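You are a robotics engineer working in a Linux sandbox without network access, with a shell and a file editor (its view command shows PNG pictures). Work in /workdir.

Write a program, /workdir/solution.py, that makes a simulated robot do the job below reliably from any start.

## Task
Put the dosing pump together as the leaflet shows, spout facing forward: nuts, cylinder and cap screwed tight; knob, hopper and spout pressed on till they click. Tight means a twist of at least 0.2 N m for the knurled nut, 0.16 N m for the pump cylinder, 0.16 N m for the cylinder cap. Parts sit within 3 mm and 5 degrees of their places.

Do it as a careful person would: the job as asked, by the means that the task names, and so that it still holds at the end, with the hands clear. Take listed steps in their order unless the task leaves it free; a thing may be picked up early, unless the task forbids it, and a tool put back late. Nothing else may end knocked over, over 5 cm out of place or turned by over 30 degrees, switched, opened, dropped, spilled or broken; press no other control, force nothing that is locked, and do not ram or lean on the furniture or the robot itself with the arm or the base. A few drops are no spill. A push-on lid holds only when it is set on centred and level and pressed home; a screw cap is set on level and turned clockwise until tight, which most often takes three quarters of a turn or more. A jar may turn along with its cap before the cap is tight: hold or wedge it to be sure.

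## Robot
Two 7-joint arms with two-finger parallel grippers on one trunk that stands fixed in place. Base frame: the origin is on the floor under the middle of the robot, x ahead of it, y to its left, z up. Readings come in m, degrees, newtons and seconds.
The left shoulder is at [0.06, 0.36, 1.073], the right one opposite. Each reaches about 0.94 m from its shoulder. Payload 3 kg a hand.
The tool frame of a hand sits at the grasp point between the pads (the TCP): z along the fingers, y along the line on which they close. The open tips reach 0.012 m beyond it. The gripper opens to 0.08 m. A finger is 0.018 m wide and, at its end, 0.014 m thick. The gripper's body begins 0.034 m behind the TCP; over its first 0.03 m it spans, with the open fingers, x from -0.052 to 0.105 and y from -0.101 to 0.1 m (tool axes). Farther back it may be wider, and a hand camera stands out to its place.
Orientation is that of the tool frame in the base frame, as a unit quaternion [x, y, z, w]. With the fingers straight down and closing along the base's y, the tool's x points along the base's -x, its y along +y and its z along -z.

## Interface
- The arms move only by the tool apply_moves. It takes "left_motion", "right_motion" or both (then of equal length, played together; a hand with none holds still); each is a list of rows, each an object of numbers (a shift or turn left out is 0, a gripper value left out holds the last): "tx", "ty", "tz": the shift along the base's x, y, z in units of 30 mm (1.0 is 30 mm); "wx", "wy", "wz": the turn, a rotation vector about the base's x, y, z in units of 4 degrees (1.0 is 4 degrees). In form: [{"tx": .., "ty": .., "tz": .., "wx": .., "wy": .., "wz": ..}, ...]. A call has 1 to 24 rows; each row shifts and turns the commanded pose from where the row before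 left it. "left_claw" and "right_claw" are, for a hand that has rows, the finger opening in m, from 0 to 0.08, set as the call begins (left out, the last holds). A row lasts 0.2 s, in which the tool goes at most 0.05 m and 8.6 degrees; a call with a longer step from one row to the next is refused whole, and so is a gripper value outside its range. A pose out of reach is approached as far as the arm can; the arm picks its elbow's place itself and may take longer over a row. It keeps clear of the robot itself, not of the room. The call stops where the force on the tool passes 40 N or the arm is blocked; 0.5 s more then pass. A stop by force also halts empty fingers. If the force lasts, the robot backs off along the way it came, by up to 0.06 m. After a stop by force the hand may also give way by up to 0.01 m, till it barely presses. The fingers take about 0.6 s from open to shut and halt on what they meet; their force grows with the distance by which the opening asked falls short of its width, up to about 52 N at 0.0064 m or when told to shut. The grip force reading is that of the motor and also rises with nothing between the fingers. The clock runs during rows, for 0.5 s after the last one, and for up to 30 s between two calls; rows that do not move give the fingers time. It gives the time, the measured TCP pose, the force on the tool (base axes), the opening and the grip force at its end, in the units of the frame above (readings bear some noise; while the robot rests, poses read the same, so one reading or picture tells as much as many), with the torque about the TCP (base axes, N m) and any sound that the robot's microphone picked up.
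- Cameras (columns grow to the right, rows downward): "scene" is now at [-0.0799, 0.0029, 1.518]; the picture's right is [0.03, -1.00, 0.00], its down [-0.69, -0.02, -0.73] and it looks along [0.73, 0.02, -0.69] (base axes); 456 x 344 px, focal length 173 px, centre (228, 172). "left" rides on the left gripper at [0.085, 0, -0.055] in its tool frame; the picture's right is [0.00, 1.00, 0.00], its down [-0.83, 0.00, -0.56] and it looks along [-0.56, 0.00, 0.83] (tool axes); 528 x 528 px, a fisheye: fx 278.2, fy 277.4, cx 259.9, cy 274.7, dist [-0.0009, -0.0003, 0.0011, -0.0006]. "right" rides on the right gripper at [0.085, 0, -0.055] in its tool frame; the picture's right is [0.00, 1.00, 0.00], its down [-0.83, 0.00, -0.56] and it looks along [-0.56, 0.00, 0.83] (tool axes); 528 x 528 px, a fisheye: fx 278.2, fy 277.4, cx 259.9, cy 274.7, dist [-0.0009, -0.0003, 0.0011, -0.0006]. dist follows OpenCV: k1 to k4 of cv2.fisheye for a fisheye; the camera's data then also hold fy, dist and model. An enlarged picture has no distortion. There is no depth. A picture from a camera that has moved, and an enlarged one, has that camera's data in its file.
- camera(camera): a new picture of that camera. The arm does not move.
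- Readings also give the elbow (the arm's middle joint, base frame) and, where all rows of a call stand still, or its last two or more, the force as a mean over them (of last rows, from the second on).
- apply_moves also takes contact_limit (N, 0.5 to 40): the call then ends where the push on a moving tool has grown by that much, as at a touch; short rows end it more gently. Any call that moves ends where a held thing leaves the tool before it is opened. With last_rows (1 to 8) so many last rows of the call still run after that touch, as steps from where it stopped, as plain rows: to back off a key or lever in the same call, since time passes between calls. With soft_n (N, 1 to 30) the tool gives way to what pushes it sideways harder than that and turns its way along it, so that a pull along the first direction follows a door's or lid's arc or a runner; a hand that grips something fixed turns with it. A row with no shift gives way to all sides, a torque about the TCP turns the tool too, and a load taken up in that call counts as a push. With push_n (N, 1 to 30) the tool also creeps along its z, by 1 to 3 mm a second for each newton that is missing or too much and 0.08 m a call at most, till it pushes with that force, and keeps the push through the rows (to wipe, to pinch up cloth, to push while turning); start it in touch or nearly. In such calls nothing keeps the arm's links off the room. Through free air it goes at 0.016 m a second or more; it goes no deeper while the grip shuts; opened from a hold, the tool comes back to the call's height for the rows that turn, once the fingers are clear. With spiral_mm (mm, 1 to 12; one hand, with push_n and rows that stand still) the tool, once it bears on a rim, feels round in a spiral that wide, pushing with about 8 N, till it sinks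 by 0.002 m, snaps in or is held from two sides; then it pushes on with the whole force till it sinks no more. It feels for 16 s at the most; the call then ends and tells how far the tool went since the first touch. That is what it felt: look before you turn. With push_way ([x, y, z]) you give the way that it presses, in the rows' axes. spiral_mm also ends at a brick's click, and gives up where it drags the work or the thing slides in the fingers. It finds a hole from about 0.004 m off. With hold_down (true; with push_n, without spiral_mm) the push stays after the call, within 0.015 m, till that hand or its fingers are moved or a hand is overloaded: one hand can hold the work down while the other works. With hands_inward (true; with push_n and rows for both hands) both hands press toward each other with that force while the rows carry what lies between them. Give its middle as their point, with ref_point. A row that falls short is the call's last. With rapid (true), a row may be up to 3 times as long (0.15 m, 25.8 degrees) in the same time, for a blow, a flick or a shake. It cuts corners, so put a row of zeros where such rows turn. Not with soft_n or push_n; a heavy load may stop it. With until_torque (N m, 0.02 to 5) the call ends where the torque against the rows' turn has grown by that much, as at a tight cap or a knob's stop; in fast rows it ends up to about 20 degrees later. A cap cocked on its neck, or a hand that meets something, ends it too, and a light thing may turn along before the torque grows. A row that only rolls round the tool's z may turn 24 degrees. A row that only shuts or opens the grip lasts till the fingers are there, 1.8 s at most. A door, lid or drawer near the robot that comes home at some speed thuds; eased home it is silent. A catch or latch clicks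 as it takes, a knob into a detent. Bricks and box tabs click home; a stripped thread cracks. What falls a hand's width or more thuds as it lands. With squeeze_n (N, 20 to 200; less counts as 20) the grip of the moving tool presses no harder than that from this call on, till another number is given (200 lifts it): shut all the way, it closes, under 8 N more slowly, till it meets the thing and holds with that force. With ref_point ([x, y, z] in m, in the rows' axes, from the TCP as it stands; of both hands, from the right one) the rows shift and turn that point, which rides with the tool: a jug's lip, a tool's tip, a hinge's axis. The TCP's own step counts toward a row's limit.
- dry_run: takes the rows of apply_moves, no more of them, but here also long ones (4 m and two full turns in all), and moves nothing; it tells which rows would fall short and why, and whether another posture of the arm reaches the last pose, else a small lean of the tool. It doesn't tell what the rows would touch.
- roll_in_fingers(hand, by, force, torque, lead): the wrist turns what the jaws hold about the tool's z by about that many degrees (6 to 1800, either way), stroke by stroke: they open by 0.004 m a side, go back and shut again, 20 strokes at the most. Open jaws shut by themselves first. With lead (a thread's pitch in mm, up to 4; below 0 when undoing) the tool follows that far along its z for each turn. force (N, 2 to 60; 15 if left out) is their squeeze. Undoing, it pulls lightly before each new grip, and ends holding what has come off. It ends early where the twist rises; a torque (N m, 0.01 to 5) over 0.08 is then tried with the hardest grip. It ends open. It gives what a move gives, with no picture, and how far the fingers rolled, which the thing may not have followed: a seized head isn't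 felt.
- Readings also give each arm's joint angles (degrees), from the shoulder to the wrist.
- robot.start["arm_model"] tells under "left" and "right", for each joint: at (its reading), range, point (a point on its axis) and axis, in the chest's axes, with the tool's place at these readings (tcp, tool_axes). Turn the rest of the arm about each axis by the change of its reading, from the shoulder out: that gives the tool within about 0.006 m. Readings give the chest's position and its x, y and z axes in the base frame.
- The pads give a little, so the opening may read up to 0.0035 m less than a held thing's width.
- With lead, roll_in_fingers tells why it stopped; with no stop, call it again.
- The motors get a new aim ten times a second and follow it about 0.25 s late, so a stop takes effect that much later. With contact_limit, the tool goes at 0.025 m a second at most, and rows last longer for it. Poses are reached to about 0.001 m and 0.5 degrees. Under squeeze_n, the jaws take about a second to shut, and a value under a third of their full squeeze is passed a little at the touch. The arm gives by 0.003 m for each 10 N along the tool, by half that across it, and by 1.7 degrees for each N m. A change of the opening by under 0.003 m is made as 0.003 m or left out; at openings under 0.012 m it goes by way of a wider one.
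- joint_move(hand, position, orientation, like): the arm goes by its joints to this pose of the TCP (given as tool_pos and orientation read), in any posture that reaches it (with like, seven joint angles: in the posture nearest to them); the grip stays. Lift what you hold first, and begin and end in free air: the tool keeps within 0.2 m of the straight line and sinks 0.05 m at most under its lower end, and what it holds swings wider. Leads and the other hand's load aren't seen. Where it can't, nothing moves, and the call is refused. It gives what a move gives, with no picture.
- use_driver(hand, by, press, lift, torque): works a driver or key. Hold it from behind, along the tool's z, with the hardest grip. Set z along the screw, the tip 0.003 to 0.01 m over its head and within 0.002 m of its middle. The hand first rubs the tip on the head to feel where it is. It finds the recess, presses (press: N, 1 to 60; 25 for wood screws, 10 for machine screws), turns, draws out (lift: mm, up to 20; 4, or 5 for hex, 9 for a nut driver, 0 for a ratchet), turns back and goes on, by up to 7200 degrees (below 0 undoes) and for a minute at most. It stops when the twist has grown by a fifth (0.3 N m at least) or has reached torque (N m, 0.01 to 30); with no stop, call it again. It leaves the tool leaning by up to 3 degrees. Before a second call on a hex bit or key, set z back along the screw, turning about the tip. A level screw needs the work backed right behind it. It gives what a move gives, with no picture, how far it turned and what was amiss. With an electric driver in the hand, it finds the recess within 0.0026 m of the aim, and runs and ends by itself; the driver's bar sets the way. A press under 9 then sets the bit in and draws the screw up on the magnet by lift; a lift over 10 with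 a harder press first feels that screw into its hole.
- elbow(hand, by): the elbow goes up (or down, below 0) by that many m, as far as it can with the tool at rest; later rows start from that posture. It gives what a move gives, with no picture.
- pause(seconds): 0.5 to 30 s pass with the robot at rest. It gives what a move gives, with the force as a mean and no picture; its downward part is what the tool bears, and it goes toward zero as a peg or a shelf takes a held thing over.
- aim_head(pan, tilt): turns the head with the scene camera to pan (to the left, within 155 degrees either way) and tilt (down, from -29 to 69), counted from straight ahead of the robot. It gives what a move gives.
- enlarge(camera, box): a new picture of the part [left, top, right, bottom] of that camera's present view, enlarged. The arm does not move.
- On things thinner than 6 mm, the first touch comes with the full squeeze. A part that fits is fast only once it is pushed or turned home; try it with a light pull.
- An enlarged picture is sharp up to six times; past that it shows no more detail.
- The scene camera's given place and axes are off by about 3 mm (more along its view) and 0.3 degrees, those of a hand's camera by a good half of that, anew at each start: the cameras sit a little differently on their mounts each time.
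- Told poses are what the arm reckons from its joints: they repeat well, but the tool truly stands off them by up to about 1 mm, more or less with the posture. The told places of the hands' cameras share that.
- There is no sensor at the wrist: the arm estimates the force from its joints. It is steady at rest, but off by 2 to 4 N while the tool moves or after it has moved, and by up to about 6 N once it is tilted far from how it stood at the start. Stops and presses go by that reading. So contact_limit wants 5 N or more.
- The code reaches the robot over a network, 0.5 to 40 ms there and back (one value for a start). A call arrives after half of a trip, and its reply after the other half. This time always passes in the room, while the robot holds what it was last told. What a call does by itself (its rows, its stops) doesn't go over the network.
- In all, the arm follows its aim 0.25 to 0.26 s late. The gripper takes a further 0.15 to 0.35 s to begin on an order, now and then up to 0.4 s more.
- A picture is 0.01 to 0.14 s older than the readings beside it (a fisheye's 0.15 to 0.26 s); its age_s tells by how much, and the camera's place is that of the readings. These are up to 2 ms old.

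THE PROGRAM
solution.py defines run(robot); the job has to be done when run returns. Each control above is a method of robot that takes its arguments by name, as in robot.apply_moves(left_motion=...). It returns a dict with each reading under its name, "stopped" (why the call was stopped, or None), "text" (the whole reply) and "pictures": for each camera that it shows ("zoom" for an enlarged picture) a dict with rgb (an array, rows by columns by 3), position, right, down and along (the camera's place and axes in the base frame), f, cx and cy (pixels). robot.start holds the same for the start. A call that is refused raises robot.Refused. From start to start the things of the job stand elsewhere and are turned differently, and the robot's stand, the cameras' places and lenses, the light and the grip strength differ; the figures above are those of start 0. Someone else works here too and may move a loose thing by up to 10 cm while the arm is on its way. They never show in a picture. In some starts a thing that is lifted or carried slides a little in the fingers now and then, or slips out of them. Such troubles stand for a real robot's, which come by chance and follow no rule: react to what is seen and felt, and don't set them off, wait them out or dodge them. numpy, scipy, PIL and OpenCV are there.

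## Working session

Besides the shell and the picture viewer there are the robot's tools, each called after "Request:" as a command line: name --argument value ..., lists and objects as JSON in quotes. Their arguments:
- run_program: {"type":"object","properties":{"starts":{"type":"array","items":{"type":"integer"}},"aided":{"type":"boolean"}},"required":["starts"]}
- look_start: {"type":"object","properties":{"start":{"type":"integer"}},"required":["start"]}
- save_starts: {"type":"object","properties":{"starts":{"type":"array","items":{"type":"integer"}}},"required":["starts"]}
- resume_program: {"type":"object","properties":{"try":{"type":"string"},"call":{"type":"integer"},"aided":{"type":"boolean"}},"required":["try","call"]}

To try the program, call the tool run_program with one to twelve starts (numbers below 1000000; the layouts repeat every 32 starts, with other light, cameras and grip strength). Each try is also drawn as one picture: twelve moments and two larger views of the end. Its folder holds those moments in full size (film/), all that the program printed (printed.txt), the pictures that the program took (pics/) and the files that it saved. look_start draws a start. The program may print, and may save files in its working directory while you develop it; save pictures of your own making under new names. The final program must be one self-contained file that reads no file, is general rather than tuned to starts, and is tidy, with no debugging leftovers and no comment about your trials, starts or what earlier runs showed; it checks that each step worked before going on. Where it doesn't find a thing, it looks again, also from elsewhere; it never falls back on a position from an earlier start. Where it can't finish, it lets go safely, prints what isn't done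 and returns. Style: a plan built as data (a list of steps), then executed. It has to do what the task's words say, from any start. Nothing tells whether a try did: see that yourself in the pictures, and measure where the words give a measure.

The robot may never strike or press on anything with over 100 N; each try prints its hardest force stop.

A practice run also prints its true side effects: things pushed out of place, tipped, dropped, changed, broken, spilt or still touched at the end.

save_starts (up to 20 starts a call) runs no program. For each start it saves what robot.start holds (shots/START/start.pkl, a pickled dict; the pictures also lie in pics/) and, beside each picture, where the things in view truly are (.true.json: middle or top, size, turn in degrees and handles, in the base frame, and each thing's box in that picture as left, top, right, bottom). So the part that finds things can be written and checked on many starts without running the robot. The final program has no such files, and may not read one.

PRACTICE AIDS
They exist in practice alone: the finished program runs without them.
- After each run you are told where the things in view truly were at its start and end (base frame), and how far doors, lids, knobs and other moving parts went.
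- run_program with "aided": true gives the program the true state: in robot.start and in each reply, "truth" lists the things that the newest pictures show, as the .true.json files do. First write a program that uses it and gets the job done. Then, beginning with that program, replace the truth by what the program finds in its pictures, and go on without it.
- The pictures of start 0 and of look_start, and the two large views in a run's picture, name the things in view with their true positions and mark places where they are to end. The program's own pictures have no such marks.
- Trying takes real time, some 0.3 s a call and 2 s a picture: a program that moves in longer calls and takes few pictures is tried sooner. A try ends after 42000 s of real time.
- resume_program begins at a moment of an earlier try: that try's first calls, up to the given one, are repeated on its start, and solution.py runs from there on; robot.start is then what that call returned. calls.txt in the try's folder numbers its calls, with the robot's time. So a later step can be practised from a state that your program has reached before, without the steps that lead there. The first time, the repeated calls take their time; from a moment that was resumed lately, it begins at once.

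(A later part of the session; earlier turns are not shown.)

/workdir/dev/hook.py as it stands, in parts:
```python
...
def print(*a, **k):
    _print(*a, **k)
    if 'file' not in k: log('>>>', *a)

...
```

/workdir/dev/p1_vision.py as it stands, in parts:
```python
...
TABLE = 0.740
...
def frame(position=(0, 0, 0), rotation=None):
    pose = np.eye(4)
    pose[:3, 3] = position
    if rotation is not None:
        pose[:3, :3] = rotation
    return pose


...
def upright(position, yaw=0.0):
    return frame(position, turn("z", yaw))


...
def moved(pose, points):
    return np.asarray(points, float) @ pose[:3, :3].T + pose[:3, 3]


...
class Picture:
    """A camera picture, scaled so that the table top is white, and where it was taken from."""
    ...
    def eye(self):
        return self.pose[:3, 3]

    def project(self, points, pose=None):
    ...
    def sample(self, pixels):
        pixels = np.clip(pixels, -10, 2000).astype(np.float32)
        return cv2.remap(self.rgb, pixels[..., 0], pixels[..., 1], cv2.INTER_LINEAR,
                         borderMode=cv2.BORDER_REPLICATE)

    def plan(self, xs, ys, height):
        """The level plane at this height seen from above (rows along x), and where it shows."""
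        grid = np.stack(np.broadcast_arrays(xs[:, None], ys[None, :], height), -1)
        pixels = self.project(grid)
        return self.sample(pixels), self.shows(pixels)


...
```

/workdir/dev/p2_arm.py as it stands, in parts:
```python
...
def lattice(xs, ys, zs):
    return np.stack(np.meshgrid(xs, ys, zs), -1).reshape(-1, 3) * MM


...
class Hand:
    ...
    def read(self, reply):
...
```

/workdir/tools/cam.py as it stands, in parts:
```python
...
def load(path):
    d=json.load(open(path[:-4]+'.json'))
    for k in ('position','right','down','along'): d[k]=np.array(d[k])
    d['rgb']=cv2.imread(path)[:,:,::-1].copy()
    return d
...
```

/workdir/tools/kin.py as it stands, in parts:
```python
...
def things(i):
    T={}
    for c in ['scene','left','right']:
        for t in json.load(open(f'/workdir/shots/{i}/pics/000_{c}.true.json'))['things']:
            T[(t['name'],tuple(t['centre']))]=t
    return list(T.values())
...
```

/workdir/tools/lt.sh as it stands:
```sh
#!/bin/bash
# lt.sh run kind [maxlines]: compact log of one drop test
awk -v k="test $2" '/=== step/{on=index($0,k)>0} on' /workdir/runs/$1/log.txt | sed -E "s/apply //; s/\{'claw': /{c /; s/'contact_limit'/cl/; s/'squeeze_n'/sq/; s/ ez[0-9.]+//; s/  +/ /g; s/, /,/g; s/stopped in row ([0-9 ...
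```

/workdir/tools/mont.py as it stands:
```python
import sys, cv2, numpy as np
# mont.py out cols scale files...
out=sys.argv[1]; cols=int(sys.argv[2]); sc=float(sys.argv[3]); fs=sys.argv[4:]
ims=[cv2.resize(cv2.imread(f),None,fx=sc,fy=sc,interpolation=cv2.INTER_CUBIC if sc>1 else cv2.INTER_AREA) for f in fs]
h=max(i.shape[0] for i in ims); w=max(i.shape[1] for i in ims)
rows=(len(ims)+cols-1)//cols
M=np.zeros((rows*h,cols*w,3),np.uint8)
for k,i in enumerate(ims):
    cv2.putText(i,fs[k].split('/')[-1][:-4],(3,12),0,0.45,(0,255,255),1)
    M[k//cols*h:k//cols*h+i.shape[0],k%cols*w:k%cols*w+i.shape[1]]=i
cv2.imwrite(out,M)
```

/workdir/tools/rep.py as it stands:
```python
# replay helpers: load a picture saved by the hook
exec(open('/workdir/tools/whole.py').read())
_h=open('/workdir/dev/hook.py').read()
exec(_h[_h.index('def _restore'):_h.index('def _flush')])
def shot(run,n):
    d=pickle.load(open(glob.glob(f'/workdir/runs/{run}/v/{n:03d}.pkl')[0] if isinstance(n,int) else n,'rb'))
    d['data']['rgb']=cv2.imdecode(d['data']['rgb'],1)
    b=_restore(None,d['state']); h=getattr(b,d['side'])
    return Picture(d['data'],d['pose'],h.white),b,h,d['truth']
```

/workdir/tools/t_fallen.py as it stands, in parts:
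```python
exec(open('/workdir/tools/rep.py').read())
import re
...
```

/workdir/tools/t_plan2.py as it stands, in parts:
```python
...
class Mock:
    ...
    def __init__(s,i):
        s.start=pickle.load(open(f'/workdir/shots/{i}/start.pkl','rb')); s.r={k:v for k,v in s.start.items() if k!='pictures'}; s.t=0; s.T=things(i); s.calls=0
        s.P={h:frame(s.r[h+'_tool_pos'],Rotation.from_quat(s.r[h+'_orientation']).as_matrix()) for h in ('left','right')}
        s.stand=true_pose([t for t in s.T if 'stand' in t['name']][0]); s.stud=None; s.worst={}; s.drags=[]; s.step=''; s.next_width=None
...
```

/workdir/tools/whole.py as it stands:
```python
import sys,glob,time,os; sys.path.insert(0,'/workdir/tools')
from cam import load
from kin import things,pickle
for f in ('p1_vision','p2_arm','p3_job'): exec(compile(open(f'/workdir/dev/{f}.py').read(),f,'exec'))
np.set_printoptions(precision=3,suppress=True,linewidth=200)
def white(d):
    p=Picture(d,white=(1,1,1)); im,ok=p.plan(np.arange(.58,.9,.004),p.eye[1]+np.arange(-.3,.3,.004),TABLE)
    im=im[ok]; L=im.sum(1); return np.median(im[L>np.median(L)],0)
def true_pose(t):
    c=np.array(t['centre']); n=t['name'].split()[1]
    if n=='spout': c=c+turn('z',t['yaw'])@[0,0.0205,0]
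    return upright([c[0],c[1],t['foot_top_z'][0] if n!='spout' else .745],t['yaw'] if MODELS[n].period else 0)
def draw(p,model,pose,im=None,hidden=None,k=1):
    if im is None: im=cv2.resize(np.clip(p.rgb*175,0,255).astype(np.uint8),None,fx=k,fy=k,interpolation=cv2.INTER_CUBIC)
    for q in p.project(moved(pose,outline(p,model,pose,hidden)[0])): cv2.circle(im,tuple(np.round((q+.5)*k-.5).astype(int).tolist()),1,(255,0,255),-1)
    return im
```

View /tmp/m.png

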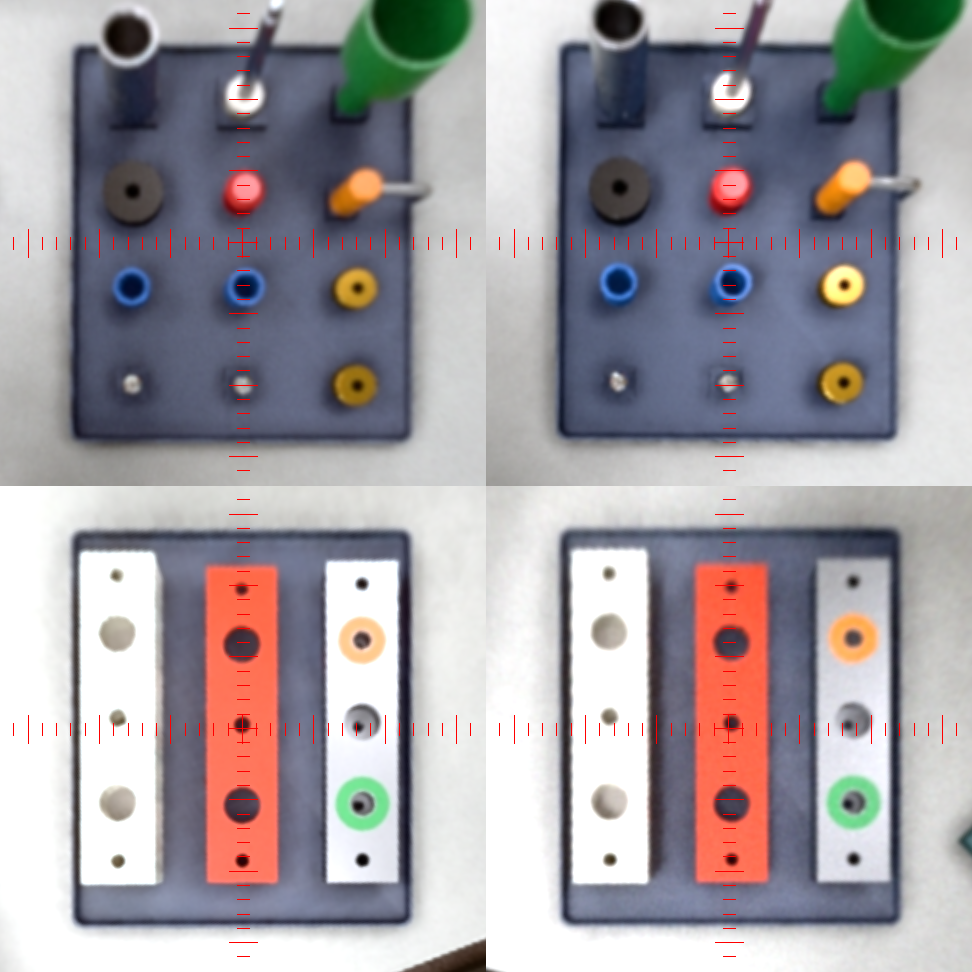

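```bash
cd /workdir && ls runs/035_start17/film; python3 tools/mont.py /tmp/m.png 2 1.3 runs/035_start17/v/020.jpg runs/035_start17/film/$(ls runs/035_start17/film | sed -n 3p)
```

```text
00_0s.png
01_37s.png
02_107s.png
03_154s.png
04_266s.png
05_381s.png
06_683s.png
07_998s.png
08_1261s.png
09_1507s.png
10_1884s.png
11_2118s.png
```

View /tmp/m.png

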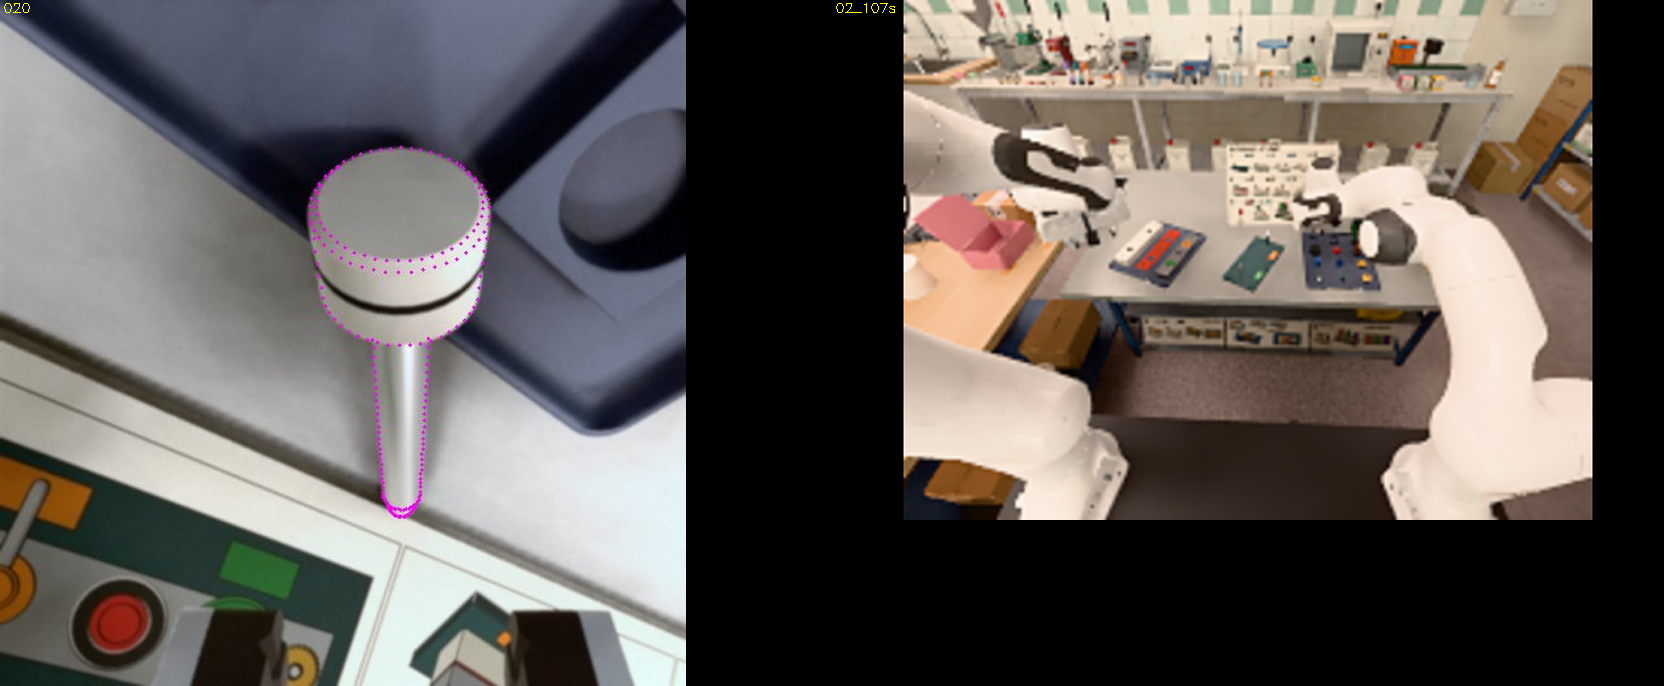

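```bash
cd /workdir && cat > /tmp/t3.py <<'EOF'
exec(open('/workdir/tools/rep.py').read())
ims=[]
for i in (17,0,9,13,26,4):
    S=pickle.load(open(f'/workdir/shots/{i}/start.pkl','rb'))['pictures']
    row=[]
    for c in ('right','left'):
        p=Picture(S[c],white=(255,255,255))
        xs=np.arange(1.25,.75,-.0016); ys=np.arange(.45,-.55,-.0016)
        im,ok=p.plan(xs,ys,TABLE); im=np.clip(im*255,0,255).astype(np.uint8)[:,:,::-1].copy()
        for x in (.9,1.0): cv2.line(im,(0,int((1.25-x)/.0016)),(700,int((1.25-x)/.0016)),(0,0,255),1)
        for y in (-.2,0,.2): cv2.line(im,(int((.45-y)/.0016),200),(int((.45-y)/.0016),320),(0,0,255),1)
        cv2.putText(im,f'{i} {c}',(5,20),0,.6,(0,255,255),2); row.append(im)
    ims.append(np.hstack(row))
cv2.imwrite('/tmp/m.png',cv2.resize(np.vstack(ims),None,fx=.8,fy=.8,interpolation=cv2.INTER_AREA))
EOF
python3 /tmp/t3.py; python3 -c "
import json
d=json.load(open('/workdir/shots/17/pics/000_scene.true.json')); print(d.keys(), [t['name'] for t in d['things']])"
```

```text
dict_keys(['time_s', 'things']) ['pump stand', 'valve block', 'pump gasket', 'valve cover', 'valve seat', 'valve ball', 'valve seat', 'valve ball', 'pump piston', 'knurled nut', 'knurled nut', 'pump cylinder', 'cylinder cap', 'piston knob', 'pump hopper', 'pump spout']
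```

View /tmp/m.png

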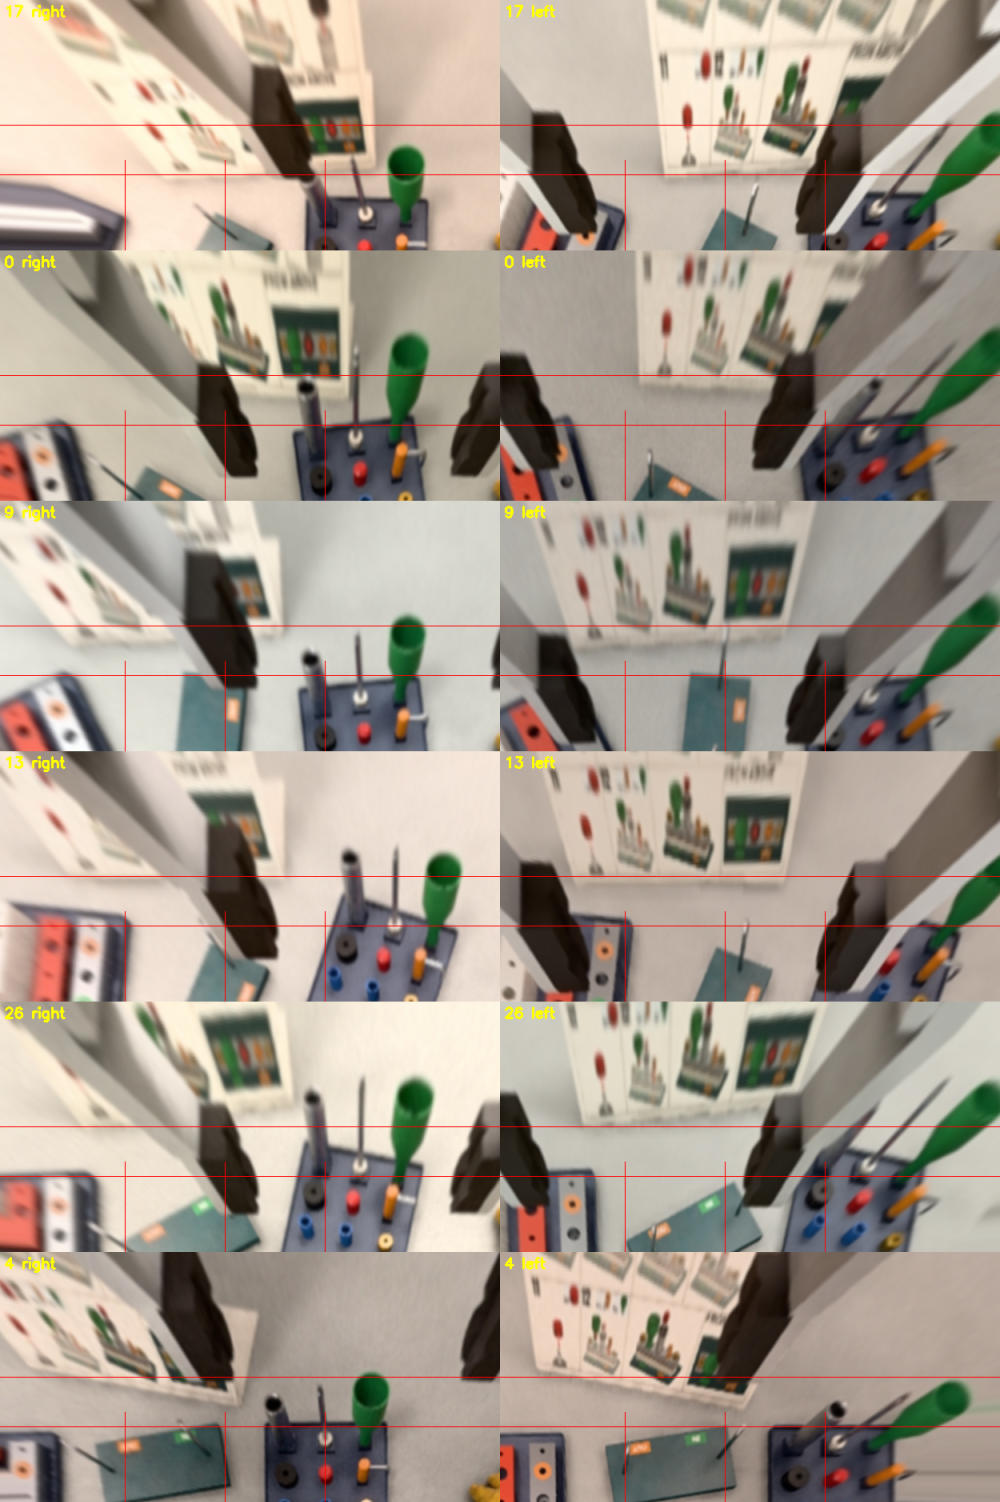

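```bash
cd /workdir && cat > /tmp/t4.py <<'EOF'
exec(open('/workdir/tools/rep.py').read())
from scipy.optimize import minimize
for i in (17,0,9,13,26,4,1,2,3,5):
    S=pickle.load(open(f'/workdir/shots/{i}/start.pkl','rb'))['pictures']; P=[Picture(S[c],white=(255,255,255)) for c in ('right','left','scene')]
    def sc(x,yaw,lean):
        u,h=np.meshgrid(np.arange(-.15,.1,.004),np.arange(.01,.14,.004))
        pts=moved(upright((x,0,TABLE),yaw),np.stack([h*np.tan(np.radians(lean)),u,h],-1))
        I=[p.sample(p.project(pts)).mean(-1) for p in P]; I=[a-cv2.GaussianBlur(a,(0,0),3) for a in I]; I=[np.tanh(a*15) for a in I]
        return sum((a*b).mean() for a,b in ((I[0],I[1]),(I[1],I[2]),(I[0],I[2])))
    r=max((sc(x,y,l),x,y,l) for x in np.arange(.88,1.05,.008) for y in range(-12,13,4) for l in range(0,41,8))
    o=minimize(lambda v:-sc(v[0]/500,v[1],v[2]),[r[1]*500,r[2],r[3]],method='Nelder-Mead',options=dict(initial_simplex=np.array([r[1]*500,r[2],r[3]])+np.vstack([np.zeros(3),2*np.eye(3)])))
    T=things(i); q=upright(true_pose([t for t in T if 'knob' in t['name']][0])[:3,3],[t for t in T if 'spout' in t['name']][0]['yaw'])@frame((-.033,0,0))
    st=true_pose([t for t in T if 'stand' in t['name']][0])
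    print(i,round(-o.fun,2),(o.x/[500,1,1]).round(3),'tray',moved(q,lattice((-138,138),(-118,118),0))[:,0].max().round(3),'stand',moved(st,lattice((-120,120),(-60,60),0))[:,0].max().round(3))
EOF
python3 /tmp/t4.py; tools/lt.sh 035_start17 spout 12,62 | grep -v picture
```

```text
17 0.39 [ 0.896  0.456 29.906] tray 0.848 stand 0.815
0 0.84 [ 0.96  -3.083 28.289] tray 0.905 stand 0.806
9 0.49 [ 0.951 12.298 32.968] tray 0.889 stand 0.894
13 0.33 [ 1.017 -6.552 23.298] tray 0.952 stand 0.851
26 1.19 [ 1.031  6.426 29.381] tray 0.958 stand 0.875
4 0.33 [ 0.934  0.417 41.099] tray 0.9 stand 0.899
1 0.61 [ 0.999  2.199 30.23 ] tray 0.945 stand 0.872
2 0.72 [ 0.934 -6.419 31.904] tray 0.891 stand 0.862
3 0.68 [ 0.96   6.668 26.745] tray 0.899 stand 0.859
5 0.36 [ 0.898 -0.136 38.583] tray 0.892 stand 0.88
464 1516 R r2 dt1.2 {c 0.0326} [732.7,-302.6,884.0] y41 l14 q7 -44 F [0.2,-1.7,-0.6] w32.4 heard: thud
465 1518 R r4 dt1.5 [732.8,-302.5,884.2] y44 l0 q7 -54 F [-0.9,-2.2,-1.5] w32.4
466 1519 R r1 dt1.1 {c 0.0444} [732.8,-302.3,884.4] y44 l0 q7 -54 F [-0.8,-1.9,-1.4] w44.6
467 1521 R r3 dt2.2 {cl: 20} [733.0,-302.5,914.9] y44 l0 q7 -53 F [-0.5,-1.3,-1.2] w44.6
468 1524 R r11 dt2.8 {c 0.08} [693.1,-302.6,1010.3] y0 l-0 q7 -8 F [0.2,-2.1,-0.5] w79.9
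472 1524 fit spout sup 0.79 col 0.91 at [744.5,-319.6,750.5] yaw -98.2 tilt 91.4 shift [2.5,0.1,-0.5] | err [0.6,1.7] z 12.5 yaw -5.2 tilt 90
472 1524 >>> DROP spout seen tilt 90 (90,[0.721,-0.34,0.752]) 6s
472 1524 plan mount spout tilt 90 cost inf
472 1524 plan move spout tilt 90 at [721.0,-318.0,755.0] cost 26.1 right lean 15 heading -3 waist 48 cpu 1.1
473 1551 R r11 dt26.8 {c 0.038} [694.8,-316.5,815.0] y-3 l15 q7 -21 F [-0.4,-1.7,-1.1] w37.0
475 1556 fit spout sup 0.85 col 0.89 at [744.5,-320.0,754.1] yaw -87.4 tilt 89.2 shift [0.9,-1.9,-0.9] | err [0.3,1.1] z 16.1 yaw 5.6 tilt 90
475 1556 R r1 dt5.0 [690.5,-316.1,808.1] y-3 l14 q7 -15 F [-0.6,-2.4,-1.3] w37.0
476 1558 R r2 dt2.2 {cl: 8} [691.0,-314.9,778.3] y-4 l14 q7 -16 F [0.9,-2.0,1.2] w37.0 STOP2 the force on the tool changed by as much as was asked; the commanded pose now
476 1558 >>> setback the fingers met something on the way to the spout
477 1559 R r1 dt1.1 {c 0.049} [689.9,-315.0,778.1] y-3 l14 q7 -17 F [0.5,-1.4,-0.1] w48.9
478 1561 R r3 dt2.2 {cl: 20} [688.7,-314.9,807.5] y-3 l14 q7 -16 F [0.2,-1.0,-0.2] w48.9
478 1561 plan mount spout tilt 89 cost inf
478 1561 plan move spout tilt 89 at [722.0,-319.0,755.0] cost 31.3 right lean 14 heading -3 waist 49 cpu 1.0
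479 1564 R r6 dt2.8 {c 0.038} [694.7,-316.7,815.1] y-3 l14 q7 -19 F [-0.4,-2.5,-1.3] w38.1
481 1570 fit spout sup 0.85 col 0.89 at [744.6,-319.9,753.9] yaw -88.0 tilt 89.2 shift [0.1,-0.0,-0.1] | err [0.4,1.2] z 15.9 yaw 5.0 tilt 90
481 1570 R r1 dt5.8 [689.5,-316.6,804.6] y-3 l14 q7 -20 F [-0.5,-2.4,-0.1] w38.1
482 1572 R r2 dt2.1 {cl: 8} [689.7,-317.3,777.8] y-3 l14 q7 -22 F [0.2,-3.6,0.3] w38.1 STOP2 the force on the tool changed by as much as was asked; the commanded pose now
482 1572 >>> setback the fingers met something on the way to the spout
483 1573 R r1 dt1.1 {c 0.0501} [688.8,-316.3,777.7] y-3 l14 q7 -22 F [1.8,-2.2,1.9] w50.0
484 1575 R r3 dt2.2 {cl: 20} [687.3,-316.1,806.7] y-3 l14 q7 -20 F [0.0,-2.8,-1.8] w50.0
484 1575 plan mount spout tilt 89 cost inf
484 1575 plan move spout tilt 89 at [721.0,-318.0,755.0] cost 37.3 right lean 14 heading -3 waist 48 cpu 1.1
485 1578 R r6 dt2.9 {c 0.038} [695.5,-316.8,815.9] y-3 l14 q7 -18 F [-0.5,-2.3,-0.9] w38.3
487 1584 fit spout sup 0.86 col 0.90 at [744.7,-320.1,753.9] yaw -87.9 tilt 89.0 shift [-0.0,-0.0,0.0] | err [0.4,1.1] z 15.9 yaw 5.1 tilt 90
487 1584 R r1 dt6.3 [689.7,-316.7,806.2] y-3 l14 q7 -21 F [0.4,-2.3,-0.9] w38.3
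488 1586 R r2 dt2.2 {cl: 8} [691.0,-317.1,778.1] y-3 l14 q7 -22 F [1.9,-2.3,1.3] w38.3 STOP2 the force on the tool changed by as much as was asked; the commanded pose now
488 1586 >>> setback the fingers met something on the way to the spout
489 1587 R r1 dt0.9 {c 0.0503} [689.8,-316.7,778.3] y-3 l14 q7 -23 F [1.6,-1.9,1.0] w50.2
490 1590 R r3 dt2.2 {cl: 20} [688.6,-316.9,808.1] y-3 l14 q7 -21 F [0.6,-1.2,-0.9] w50.2
490 1590 plan mount spout tilt 89 cost inf
490 1590 plan move spout tilt 89 at [721.0,-319.0,755.0] cost 49.0 right lean 9 heading -4 waist 49 cpu 0.6
490 1590 plan move spout tilt 89 at [721.0,-319.0,755.0] cost 49.0 right lean 9 heading -4 waist 49 cpu 0.6
490 1590 plan move spout tilt 89 at [721.0,-319.0,755.0] cost 49.0 right lean 9 heading -4 waist 49 cpu 0.6
490 1590 plan move spout tilt 89 at [721.0,-319.0,755.0] cost 49.0 right lean 9 heading -4 waist 49 cpu 0.6
490 1590 plan move spout tilt 89 at [721.0,-319.0,755.0] cost 45.4 right lean -1 heading -3 waist 49 cpu 0.6
490 1590 plan move spout tilt 89 at [721.0,-319.0,755.0] cost 49.0 right lean 9 heading -4 waist 49 cpu 0.6
490 1590 plan move spout tilt 89 at [721.0,-319.0,755.0] cost 31.3 right lean 14 heading -4 waist 49 cpu 1.5
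490 1590 plan move nut tilt 0 at [673.0,-355.0,754.0] cost -0.3 right lean -0 heading 15 waist 16 cpu 0.4
490 1590 plan move spout tilt 89 at [721.0,-319.0,755.0] cost 49.0 right lean 9 heading -4 waist 49 cpu 0.6
```

```bash
cd /workdir && tools/lt.sh 035_start17 spout 63,110 | grep -v "picture\|plan move"; echo; W=150 tools/lt.sh 035_start29 hopper 12,70 | grep -v "picture"
```

```text
491 1598 R r5 dt8.5 {c 0.048} [671.5,-355.1,806.3] y15 l-1 q7 -32 F [1.0,-1.8,-1.1] w47.3
493 1599 fit nut sup 0.85 col 1.00 at [670.3,-361.0,745.0] yaw -0.0 tilt 0.0 shift [1.0,0.0,-0.0] | err [0.3,1.0] z -0.0 yaw 0.0 tilt 0
493 1599 R r1 dt1.0 [671.5,-361.4,793.1] y15 l0 q7 -33 F [-0.7,-1.6,-0.6] w47.3
494 1601 R r2 dt1.9 {cl: 8} [670.9,-361.1,764.7] y15 l0 q7 -34 F [-2.2,-1.2,1.0] w47.3
495 1603 R r2 dt2.0 {sq: 30,'claw': 0.0} [670.3,-360.5,763.8] y15 l0 q7 -34 F [0.7,-2.3,-2.0] w25.9
496 1604 R r3 dt1.1 [671.1,-360.7,783.6] y15 l0 q7 -34 F [0.1,-1.8,-3.0] w25.9
496 1604 set down nut
497 1607 R r10 dt3.0 [570.6,-242.8,843.3] y0 l0 q7 -4 F [0.7,-1.3,-0.6] w25.9
498 1609 R r7 dt2.0 [570.6,-242.9,782.7] y0 l0 q7 -9 F [0.8,-1.6,-1.4] w25.9
499 1610 R r2 dt1.4 {cl: 8} [570.4,-242.9,769.7] y0 l0 q7 -10 F [0.7,-2.4,-0.2] w25.9 STOP1 the force on the tool changed by as much as was asked; the commanded pose now 
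500 1612 R r1 dt1.2 {c 0.0379} [570.3,-242.9,769.7] y0 l0 q7 -10 F [0.9,-2.2,-0.6] w38.1
501 1613 R r4 dt1.3 [570.5,-242.8,842.2] y0 l0 q7 -3 F [1.2,-1.2,-1.3] w38.1
502 1615 R r5 dt1.6 [570.6,-242.9,842.3] y-0 l0 q7 -2 F [1.1,-1.2,-1.2] w38.1
502 1615 is down [570.0,-243.0,745.0] tilt 0
502 1615 plan mount spout tilt 89 cost inf
503 1619 R r9 dt4.3 {c 0.038} [695.7,-317.2,815.9] y-4 l14 q7 -15 F [0.3,-1.7,0.8] w38.1
505 1624 fit spout sup 0.87 col 0.89 at [744.6,-320.0,754.2] yaw -87.4 tilt 89.2 shift [0.0,0.0,0.0] | err [0.4,1.1] z 16.2 yaw 5.6 tilt 90
505 1624 R r1 dt5.3 [690.9,-316.9,805.4] y-4 l14 q7 -14 F [0.6,-0.8,0.4] w38.1
506 1626 R r2 dt2.3 {cl: 8} [693.8,-316.5,761.0] y-4 l14 q7 -16 F [0.7,-2.2,-0.8] w38.1
507 1628 R r2 dt1.8 {sq: 40,'claw': 0.0} [694.0,-317.0,761.1] y-4 l14 q7 -16 F [0.5,-1.9,-0.9] w18.6
508 1629 R r3 dt1.1 [693.9,-316.7,780.8] y-4 l14 q7 -15 F [-0.3,-2.4,-1.1] w18.6
508 1629 set down spout
509 1632 R r11 dt3.0 [570.3,-318.4,874.8] y-0 l0 q7 -7 F [-0.1,-1.4,-2.1] w18.6
510 1636 R r16 dt3.7 [570.8,-318.0,814.7] y-0 l-75 q7 -6 F [-1.2,0.3,-1.6] w18.6
511 1638 R r2 dt1.5 {cl: 8} [570.9,-317.5,802.7] y-0 l-75 q7 -6 F [-1.3,0.2,-1.2] w18.6 STOP1 the force on the tool changed by as much as was asked; the commanded pose no
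512 1639 R r1 dt1.1 {c 0.0306} [571.0,-318.4,802.7] y-0 l-75 q7 -6 F [-1.3,0.1,-1.5] w30.8
513 1640 R r3 dt0.9 [588.5,-318.6,807.6] y-0 l-75 q7 -3 F [-1.7,1.0,-1.7] w30.8 right hand out of reach,approached as far as the arm can: row 1 (row 1: the arm is stretch
514 1643 R r14 dt3.4 [589.2,-318.4,808.0] y-0 l0 q7 -17 F [0.6,-1.1,-0.6] w30.8
514 1643 is down [565.0,-317.0,745.0] tilt 0
514 1643 plan mount spout tilt 0 cost 0.5
515 1645 R r9 dt2.4 {c 0.038} [569.4,-314.3,838.8] y35 l-0 q7 -44 F [-0.4,-1.9,-0.6] w37.8
516 1645 >>> setback the spout is not where it was
517 1649 R r1 dt3.4 {c 0.0498} [569.5,-314.2,838.7] y35 l-0 q7 -44 F [-0.4,-1.8,-0.8] w49.7
518 1651 R r3 dt2.1 {cl: 20} [569.3,-314.2,868.5] y35 l-0 q7 -41 F [-0.4,-1.4,-1.1] w49.7
519 1654 R r13 dt3.2 {c 0.08} [525.6,-317.1,1009.7] y0 l0 q7 11 F [0.4,-1.2,-0.7] w79.7
524 1666 R r8 dt12.0 {c 0.08} [619.8,-199.6,1009.7] y0 l-0 q7 12 F [0.5,-2.0,-1.5] w79.7

138 415 R r2 dt1.3 {c 0.0687} [817.3,-383.8,919.1] y-25 l29 q7 17 F [-0.4,2.2,0.5] w68.8 heard: thud
139 417 R r5 dt1.5 [817.1,-383.7,919.1] y-30 l0 q7 28 F [0.7,0.1,-0.5] w68.8
140 418 R r1 dt1.1 {c 0.08} [817.1,-384.2,918.7] y-30 l0 q7 27 F [1.1,-0.1,-0.2] w79.7
141 420 R r3 dt2.1 {cl: 20} [816.9,-384.1,949.0] y-30 l0 q7 27 F [2.2,-0.8,-1.5] w79.7
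142 423 R r10 dt2.5 {c 0.08} [776.7,-383.4,1010.0] y0 l-0 q7 -1 F [2.6,1.0,2.2] w79.7
146 423 fit hopper sup 0.60 col 1.00 at [847.4,-380.1,751.8] yaw -173.8 tilt 68.8 shift [2.3,-0.8,5.7] | err [0.1,0.1] z 32.8 yaw 0.0 tilt 72
146 423 >>> DROP hopper seen tilt 72 (72,[0.81,-0.359,0.766]) 6s
146 423 plan mount hopper tilt 72 cost inf
146 423 plan move hopper tilt 72 at [810.0,-359.0,768.0] cost 25.4 right lean -42 heading 149 waist 84 cpu 0.7
147 449 R r24 dt26.2 {c 0.075} [778.9,-340.0,907.7] y150 l-42 q7 -82 F [0.1,1.5,1.7] w74.6
148 450 R r4 dt1.3 {c 0.075} [778.4,-340.2,839.1] y150 l-42 q7 -71 F [0.3,0.6,1.8] w74.6
150 457 fit hopper sup 0.65 col 1.00 at [847.2,-381.5,752.0] yaw 173.4 tilt 71.8 shift [1.7,-1.1,-1.9] | err [-0.3,-0.0] z 33.0 yaw 0.0 tilt 72
150 457 R r1 dt7.2 [770.0,-335.3,820.9] y149 l-42 q7 -66 F [1.4,0.3,2.4] w74.6
151 459 R r2 dt1.7 {cl: 8} [770.7,-334.3,804.2] y149 l-42 q7 -64 F [0.6,1.9,2.1] w74.6 STOP1 the force on the tool changed by as much as was asked; th
151 459 >>> setback the fingers met something on the way to the hopper
152 460 R r1 dt0.9 {c 0.08} [769.5,-335.1,804.2] y149 l-42 q7 -64 F [0.2,2.5,2.3] w79.7
153 462 R r3 dt2.1 {cl: 20} [768.9,-336.1,833.4] y149 l-42 q7 -68 F [0.2,2.5,0.4] w79.7
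153 462 plan mount hopper tilt 72 cost inf
153 462 plan move hopper tilt 72 at [810.0,-359.0,767.0] cost 33.3 right lean -42 heading 149 waist 84 cpu 0.7
154 465 R r7 dt2.6 {c 0.075} [777.6,-341.1,838.7] y149 l-42 q7 -71 F [0.4,1.7,0.9] w74.6
156 471 fit hopper sup 0.67 col 1.00 at [847.4,-381.4,751.5] yaw 159.1 tilt 71.9 shift [-0.3,0.2,5.8] | err [-0.0,0.2] z 32.5 yaw 0.0 tilt 72
156 471 R r1 dt6.5 [769.4,-336.2,820.3] y149 l-42 q7 -66 F [-0.4,2.0,1.6] w74.6
157 473 R r2 dt1.6 {cl: 8} [769.8,-335.3,804.2] y149 l-42 q7 -64 F [0.6,1.7,1.4] w74.6 STOP1 the force on the tool changed by as much as was asked; th
157 473 >>> setback the fingers met something on the way to the hopper
158 474 R r1 dt0.9 {c 0.08} [769.5,-335.2,804.4] y149 l-42 q7 -64 F [0.9,1.2,1.1] w79.7
159 476 R r3 dt2.2 {cl: 20} [768.8,-335.2,834.2] y149 l-42 q7 -68 F [-0.2,2.5,-0.6] w79.7
159 476 plan mount hopper tilt 72 cost inf
159 476 plan move hopper tilt 72 at [810.0,-359.0,767.0] cost 39.9 right lean -42 heading 154 waist 84 cpu 0.6
160 478 R r7 dt2.5 {c 0.075} [778.6,-340.1,838.4] y154 l-42 q7 -87 F [0.3,-0.6,1.3] w74.6
162 486 fit hopper sup 0.68 col 0.98 at [847.5,-381.5,751.8] yaw -170.8 tilt 71.2 shift [-0.0,-0.0,-0.0] | err [0.2,-0.1] z 31.8 yaw 0.0 tilt 71
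162 486 R r1 dt7.8 [771.4,-334.2,820.3] y154 l-42 q7 -84 F [0.6,0.1,1.0] w74.6
163 488 R r2 dt2.0 {cl: 8} [772.5,-333.4,794.6] y154 l-42 q7 -82 F [-0.1,0.6,2.5] w74.6 STOP2 the force on the tool changed by as much as was asked; t
163 488 >>> setback the fingers met something on the way to the hopper
164 489 R r1 dt0.9 {c 0.08} [772.4,-333.2,794.9] y154 l-42 q7 -82 F [0.2,0.8,2.1] w79.7
165 491 R r3 dt2.1 {cl: 20} [772.4,-333.8,824.6] y154 l-42 q7 -85 F [1.7,0.2,0.2] w79.7
165 491 plan mount hopper tilt 71 cost inf
165 491 plan move hopper tilt 71 at [810.0,-359.0,767.0] cost 42.1 right lean -41 heading 149 waist 84 cpu 0.3
165 491 plan move hopper tilt 71 at [810.0,-359.0,767.0] cost 42.1 right lean -41 heading 149 waist 84 cpu 0.3
165 491 plan move hopper tilt 71 at [810.0,-359.0,767.0] cost 13.0 right lean -42 heading 144 waist 84 cpu 0.8
165 491 plan move spout tilt 0 at [753.0,-377.0,767.0] cost 31.2 right lean 0 heading 31 waist 48 cpu 0.1
165 491 plan move hopper tilt 71 at [810.0,-359.0,767.0] cost 30.8 right lean -2 heading -20 waist 78 cpu 1.2
166 496 R r8 dt5.0 {c 0.075} [779.1,-340.2,839.2] y149 l-41 q7 -72 F [0.2,0.2,1.4] w74.6
168 503 fit hopper sup 0.65 col 1.00 at [847.4,-381.4,751.6] yaw -171.8 tilt 71.2 shift [-0.3,0.2,5.8] | err [0.0,-0.0] z 31.6 yaw 0.0 tilt 71
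168 503 R r1 dt7.3 [771.0,-335.4,821.0] y149 l-41 q7 -68 F [0.8,0.2,1.0] w74.6
169 505 R r2 dt1.6 {cl: 8} [771.2,-334.7,804.3] y149 l-41 q7 -66 F [0.2,2.6,0.8] w74.6 STOP1 the force on the tool changed by as much as was asked; th
169 505 >>> setback the fingers met something on the way to the hopper
170 506 R r1 dt1.1 {c 0.08} [771.0,-335.7,804.6] y149 l-41 q7 -66 F [0.2,2.6,1.1] w79.7
171 508 R r3 dt2.2 {cl: 20} [770.5,-337.1,833.9] y149 l-41 q7 -70 F [0.3,1.5,-1.4] w79.7
171 508 plan mount hopper tilt 71 cost inf
171 508 plan move hopper tilt 71 at [810.0,-359.0,767.0] cost inf None cpu 0.1
171 508 plan move hopper tilt 71 at [810.0,-359.0,767.0] cost inf None cpu 0.1
```

```bash
cd /workdir && grep -h "out of reach" runs/035*/log.txt | cut -c1-420 | head -8; W=150 tools/lt.sh 035_start29 hopper 71,100 | grep -v "picture\|cost inf"; echo;  W=150 tools/lt.sh 035_start29 knob 1,60 | grep -v "picture\|cost inf"
```

```text
[ 513 1640.0]   R apply r3 dt0.9  [588.5, -318.6, 807.6] y-0 l-75 q7 -3 ez1.04 F [-1.7, 1.0, -1.7] w30.8 right hand out of reach, approached as far as the arm can: row 1 (row 1: the arm is stretched; short by 0.016 m and 0.0 degrees) heard: thud
[ 122  272.0]   R apply r22 dt17.1 {'claw': 0.075} [846.2, -372.6, 1009.5] y91 l20 q7 -94 ez1.14 F [-0.7, -0.1, -1.5] w74.6 right hand out of reach, approached as far as the arm can: row 13 (row 13: the arm is stretched; short by 0.006 m and 6.0 degrees)
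[ 128  285.6]   R apply r16 dt1.7  [857.4, -388.9, 877.8] y113 l24 q7 -123 ez1.07 F [-1.2, 0.9, -0.5] w54.5 right hand out of reach, approached as far as the arm can: row 3 (row 3: the arm is stretched; short by 0.012 m and 3.0 degrees)
[ 129  286.3]   R apply r17 dt0.7  [856.2, -389.2, 880.0] y113 l24 q7 -123 ez1.08 F [-1.6, 0.9, -1.1] w54.5 right hand out of reach, approached as far as the arm can: row 1 (row 1: the arm is stretched; short by 0.026 m and 5.0 degrees)
171 508 plan move hopper tilt 71 at [810.0,-359.0,767.0] cost 17.1 right lean -41 heading 144 waist 84 cpu 0.9
171 508 plan move spout tilt 0 at [753.0,-377.0,767.0] cost 32.7 right lean 0 heading 31 waist 48 cpu 0.1
171 508 plan move hopper tilt 71 at [810.0,-359.0,767.0] cost 32.3 right lean -2 heading -20 waist 78 cpu 1.1
171 508 plan move piston tilt 0 at [836.0,-323.0,795.0] cost 0.5 right lean 0 heading 45 waist 85 cpu 1.2
172 516 R r19 dt7.9 {c 0.035} [836.1,-323.2,875.7] y45 l0 q7 -38 F [1.4,-0.5,1.3] w34.6
174 517 fit piston sup 0.82 col 1.00 at [836.7,-323.4,745.0] yaw -0.0 tilt 0.0 shift [0.4,-0.1,-0.0] | err [0.7,0.6] z -0.0 yaw 0.0 tilt 0
174 517 R r1 dt0.9 [836.4,-323.0,860.6] y45 l0 q7 -38 F [1.4,0.0,1.4] w34.6
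175 519 R r2 dt2.0 {cl: 8} [836.4,-322.8,830.3] y45 l0 q7 -38 F [1.7,-0.5,1.6] w34.6
176 521 R r2 dt2.1 {sq: 30,'claw': 0.0} [836.5,-322.8,830.3] y45 l0 q7 -38 F [1.8,-0.5,1.6] w9.9
177 523 R r3 dt1.8 [836.7,-322.9,850.1] y45 l-0 q7 -38 F [2.9,0.0,-0.7] w9.9
177 523 set down piston
178 526 R r10 dt2.6 [680.1,-250.6,910.7] y0 l-0 q7 12 F [0.5,0.3,-0.4] w9.9
179 528 R r7 dt2.1 [680.3,-250.4,850.2] y0 l-0 q7 13 F [1.1,-0.5,-0.3] w9.9
180 529 R r2 dt1.5 {cl: 8} [680.5,-250.4,830.6] y0 l0 q7 13 F [0.8,-0.6,1.6] w9.9
181 530 R r1 dt1.1 {c 0.0219} [680.4,-250.5,829.4] y0 l0 q7 13 F [0.8,-0.6,1.0] w21.8
182 532 R r6 dt1.7 [680.6,-250.1,984.5] y0 l-0 q7 12 F [2.0,0.3,0.4] w21.8
183 534 R r5 dt1.5 [680.6,-250.1,984.2] y0 l-0 q7 12 F [1.9,-0.1,0.9] w21.8
183 534 is down [680.0,-250.0,745.0] tilt 0
183 534 plan move hopper tilt 71 at [810.0,-359.0,767.0] cost 31.7 right lean -7 heading -20 waist 78 cpu 0.9
184 538 R r13 dt4.1 {c 0.075} [784.1,-343.2,838.4] y-20 l-8 q7 32 F [1.1,0.2,0.0] w74.9
186 543 fit hopper sup 0.82 col 1.00 at [847.8,-381.7,752.3] yaw 179.9 tilt 71.5 shift [0.1,-0.0,-0.1] | err [0.4,-0.3] z 32.3 yaw 0.0 tilt 71
186 543 R r1 dt5.4 [789.5,-335.3,826.0] y-21 l-7 q7 32 F [0.3,-1.1,0.4] w74.9
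187 545 R r2 dt2.4 {cl: 8} [785.3,-341.6,781.4] y-20 l-7 q7 33 F [1.6,-0.1,1.3] w74.9
188 547 R r2 dt1.7 {sq: 30,'claw': 0.0} [785.6,-341.4,782.1] y-20 l-7 q7 33 F [1.1,-0.7,0.5] w53.8
189 548 R r3 dt1.2 [785.5,-341.3,802.4] y-20 l-7 q7 33 F [1.0,-1.2,-2.1] w53.8
189 548 set down hopper
190 552 R r15 dt3.7 [688.0,-129.8,899.4] y-60 l-0 q7 80 F [1.9,-0.4,-0.9] w53.8

194 565 === step 14: test knob
194 565 plan mount knob tilt 0 cost 0.1
195 569 R r17 dt4.0 {c 0.045} [772.8,-309.4,805.8] y-60 l-0 q7 60 F [1.9,0.2,0.8] w53.8 stops so far: 2,the hardest at 40 N
196 569 fit knob sup 0.40 col 0.17 at [768.8,-307.4,745.0] yaw 0.0 tilt 0.0 shift [-3.5,2.0,-0.0] | err [0.8,-0.4] z 0.0 yaw 0.0 tilt 0
196 569 >>> before knob the knob is not where it was
197 571 R r3 dt2.3 {cl: 20} [772.8,-309.4,835.4] y-60 l-0 q7 61 F [1.0,1.1,-0.4] w53.8 stops so far: 2,the hardest at 40 N
197 571 set down hopper
198 574 R r10 dt2.7 [687.8,-130.0,899.1] y-60 l-0 q7 78 F [1.1,0.7,-0.7] w53.8 stops so far: 2,the hardest at 40 N
199 578 R r16 dt3.6 [687.3,-130.3,848.2] y-60 l-75 q7 49 F [1.1,0.5,4.3] w53.8 stops so far: 3,the hardest at 40 N STOP16 the force on the tool passed
199 578 >>> setback STOP16 the force on the tool passed its limit
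200 580 R r3 dt2.1 {cl: 20} [687.7,-130.2,878.5] y-60 l-75 q7 50 F [2.0,-1.0,-0.5] w53.8 stops so far: 3,the hardest at 40 N
200 580 set down hopper
201 584 R r15 dt3.8 [687.8,-130.3,900.1] y-60 l-0 q7 78 F [1.4,-0.5,1.3] w53.8 stops so far: 3,the hardest at 40 N
202 587 R r16 dt3.5 [687.8,-130.6,847.8] y-60 l-75 q7 49 F [3.8,-1.6,-1.3] w53.8 stops so far: 4,the hardest at 40 N STOP16 the force on the tool pass
202 587 >>> setback STOP16 the force on the tool passed its limit
203 589 R r3 dt2.1 {cl: 20} [687.7,-131.3,877.9] y-60 l-75 q7 50 F [2.7,0.2,0.7] w53.8 stops so far: 4,the hardest at 40 N
203 589 set down hopper
204 593 R r15 dt3.8 [688.2,-130.3,900.5] y-60 l-0 q7 78 F [1.6,-0.3,0.9] w53.8 stops so far: 4,the hardest at 40 N
205 597 R r16 dt3.6 [688.9,-131.2,848.1] y-60 l-75 q7 49 F [1.2,0.9,2.5] w53.8 stops so far: 5,the hardest at 40 N STOP16 the force on the tool passed
205 597 >>> setback STOP16 the force on the tool passed its limit
206 599 R r3 dt2.1 {cl: 20} [688.3,-131.2,877.5] y-60 l-75 q7 50 F [3.4,-1.0,-0.7] w53.8 stops so far: 5,the hardest at 40 N
206 599 set down hopper
207 602 R r15 dt3.8 [687.6,-130.4,900.4] y-60 l-0 q7 78 F [1.3,0.3,0.0] w53.8 stops so far: 5,the hardest at 40 N
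208 606 R r16 dt3.7 [688.9,-130.7,843.7] y-60 l-74 q7 50 F [1.9,-2.4,11.8] w53.8 stops so far: 5,the hardest at 40 N
209 607 R r2 dt1.0 {cl: 8} [689.6,-130.4,841.7] y-60 l-73 q7 50 F [1.9,0.4,2.2] w53.8 stops so far: 5,the hardest at 40 N STOP1 the force on the tool 
210 609 R r1 dt1.4 {c 0.0658} [689.5,-130.1,841.8] y-60 l-73 q7 50 F [1.7,-0.8,0.7] w65.6 stops so far: 5,the hardest at 40 N
211 610 R r5 dt1.5 [706.4,-159.8,963.4] y-60 l-73 q7 57 F [0.7,-0.7,-1.4] w65.6 stops so far: 5,the hardest at 40 N
212 613 R r11 dt2.7 [706.3,-159.9,964.3] y-60 l-0 q7 76 F [0.4,0.7,1.0] w65.6 stops so far: 5,the hardest at 40 N
212 613 is down [687.0,-128.0,740.0] tilt 0
213 616 R r13 dt3.1 {c 0.08} [732.2,-310.0,1009.7] y0 l-0 q7 5 F [1.4,0.7,0.3] w79.7 stops so far: 5,the hardest at 40 N
217 616 fit knob sup 0.95 col 0.73 at [769.1,-306.9,745.4] yaw 14.1 tilt 1.0 shift [-0.5,2.9,-0.6] | err [0.9,0.1] z 0.4 yaw 0.0 tilt 0
217 616 >>> DROP knob seen tilt 179 (0,[0.768,-0.307,0.756]) 47s
217 616 plan move knob tilt 179 at [768.0,-307.0,756.0] cost 29.1 right lean -39 heading -67 waist 6 cpu 4.6
218 629 R r20 dt12.8 {c 0.045} [767.0,-307.2,820.3] y-67 l-40 q7 49 F [0.6,-1.4,0.7] w44.5 stops so far: 5,the hardest at 40 N
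219 629 fit knob sup 0.87 col 0.83 at [768.1,-307.0,745.0] yaw 0.0 tilt 0.0 shift [-0.4,-0.0,0.0] | err [0.1,-0.0] z 0.0 yaw 0.0 tilt 0
219 629 >>> setback the knob lies otherwise than thought
220 631 R r1 dt2.0 {c 0.0565} [767.0,-307.3,820.3] y-67 l-40 q7 49 F [0.6,-1.5,0.8] w56.6 stops so far: 5,the hardest at 40 N
221 633 R r3 dt2.1 {cl: 20} [767.1,-308.2,850.4] y-67 l-40 q7 50 F [1.3,-0.2,0.6] w56.6 stops so far: 5,the hardest at 40 N
221 633 plan mount knob tilt 0 cost 0.1
222 635 R r10 dt2.7 {c 0.045} [767.9,-307.6,805.3] y-58 l-0 q7 57 F [2.4,0.3,1.0] w44.8 stops so far: 5,the hardest at 40 N
224 637 fit knob sup 0.93 col 0.77 at [768.6,-307.5,744.6] yaw -13.5 tilt 0.5 shift [-0.0,-0.0,-0.0] | err [0.6,-0.5] z -0.4 yaw 0.0 tilt 0
224 637 R r1 dt1.1 [768.3,-307.4,791.5] y-58 l-0 q7 57 F [2.0,-1.1,1.4] w44.8 stops so far: 5,the hardest at 40 N
225 638 R r2 dt1.9 {cl: 8} [768.4,-307.6,760.5] y-58 l-0 q7 57 F [0.2,0.2,2.9] w44.8 stops so far: 5,the hardest at 40 N
226 640 R r2 dt2.0 {sq: 30,'claw': 0.0} [768.3,-307.6,760.5] y-58 l-0 q7 57 F [0.1,0.2,2.8] w25.0 stops so far: 5,the hardest at 40 N
227 642 R r3 dt1.1 [768.5,-307.4,780.5] y-58 l-0 q7 57 F [0.6,1.2,0.1] w25.0 stops so far: 5,the hardest at 40 N
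228 643 R r4 dt1.3 [768.6,-307.8,830.9] y-58 l-0 q7 57 F [0.5,1.0,0.8] w25.0 stops so far: 5,the hardest at 40 N
229 643 fit knob sup 0.65 col 0.95 at [767.9,-306.9,815.4] yaw -13.6 tilt 0.7 shift [-0.5,0.6,-0.0] | err [-0.1,1.0] z 0.4 yaw 0.0 tilt 0
229 643 >>> HELD knob 74s 0
229 643 set down knob
230 648 R r21 dt5.5 [765.6,-319.8,840.5] y75 l-0 q7 -64 F [0.2,-0.3,0.1] w25.0 stops so far: 5,the hardest at 40 N
231 650 R r7 dt2.0 [765.0,-319.7,780.4] y75 l0 q7 -64 F [-0.1,1.0,0.4] w25.0 stops so far: 5,the hardest at 40 N
```

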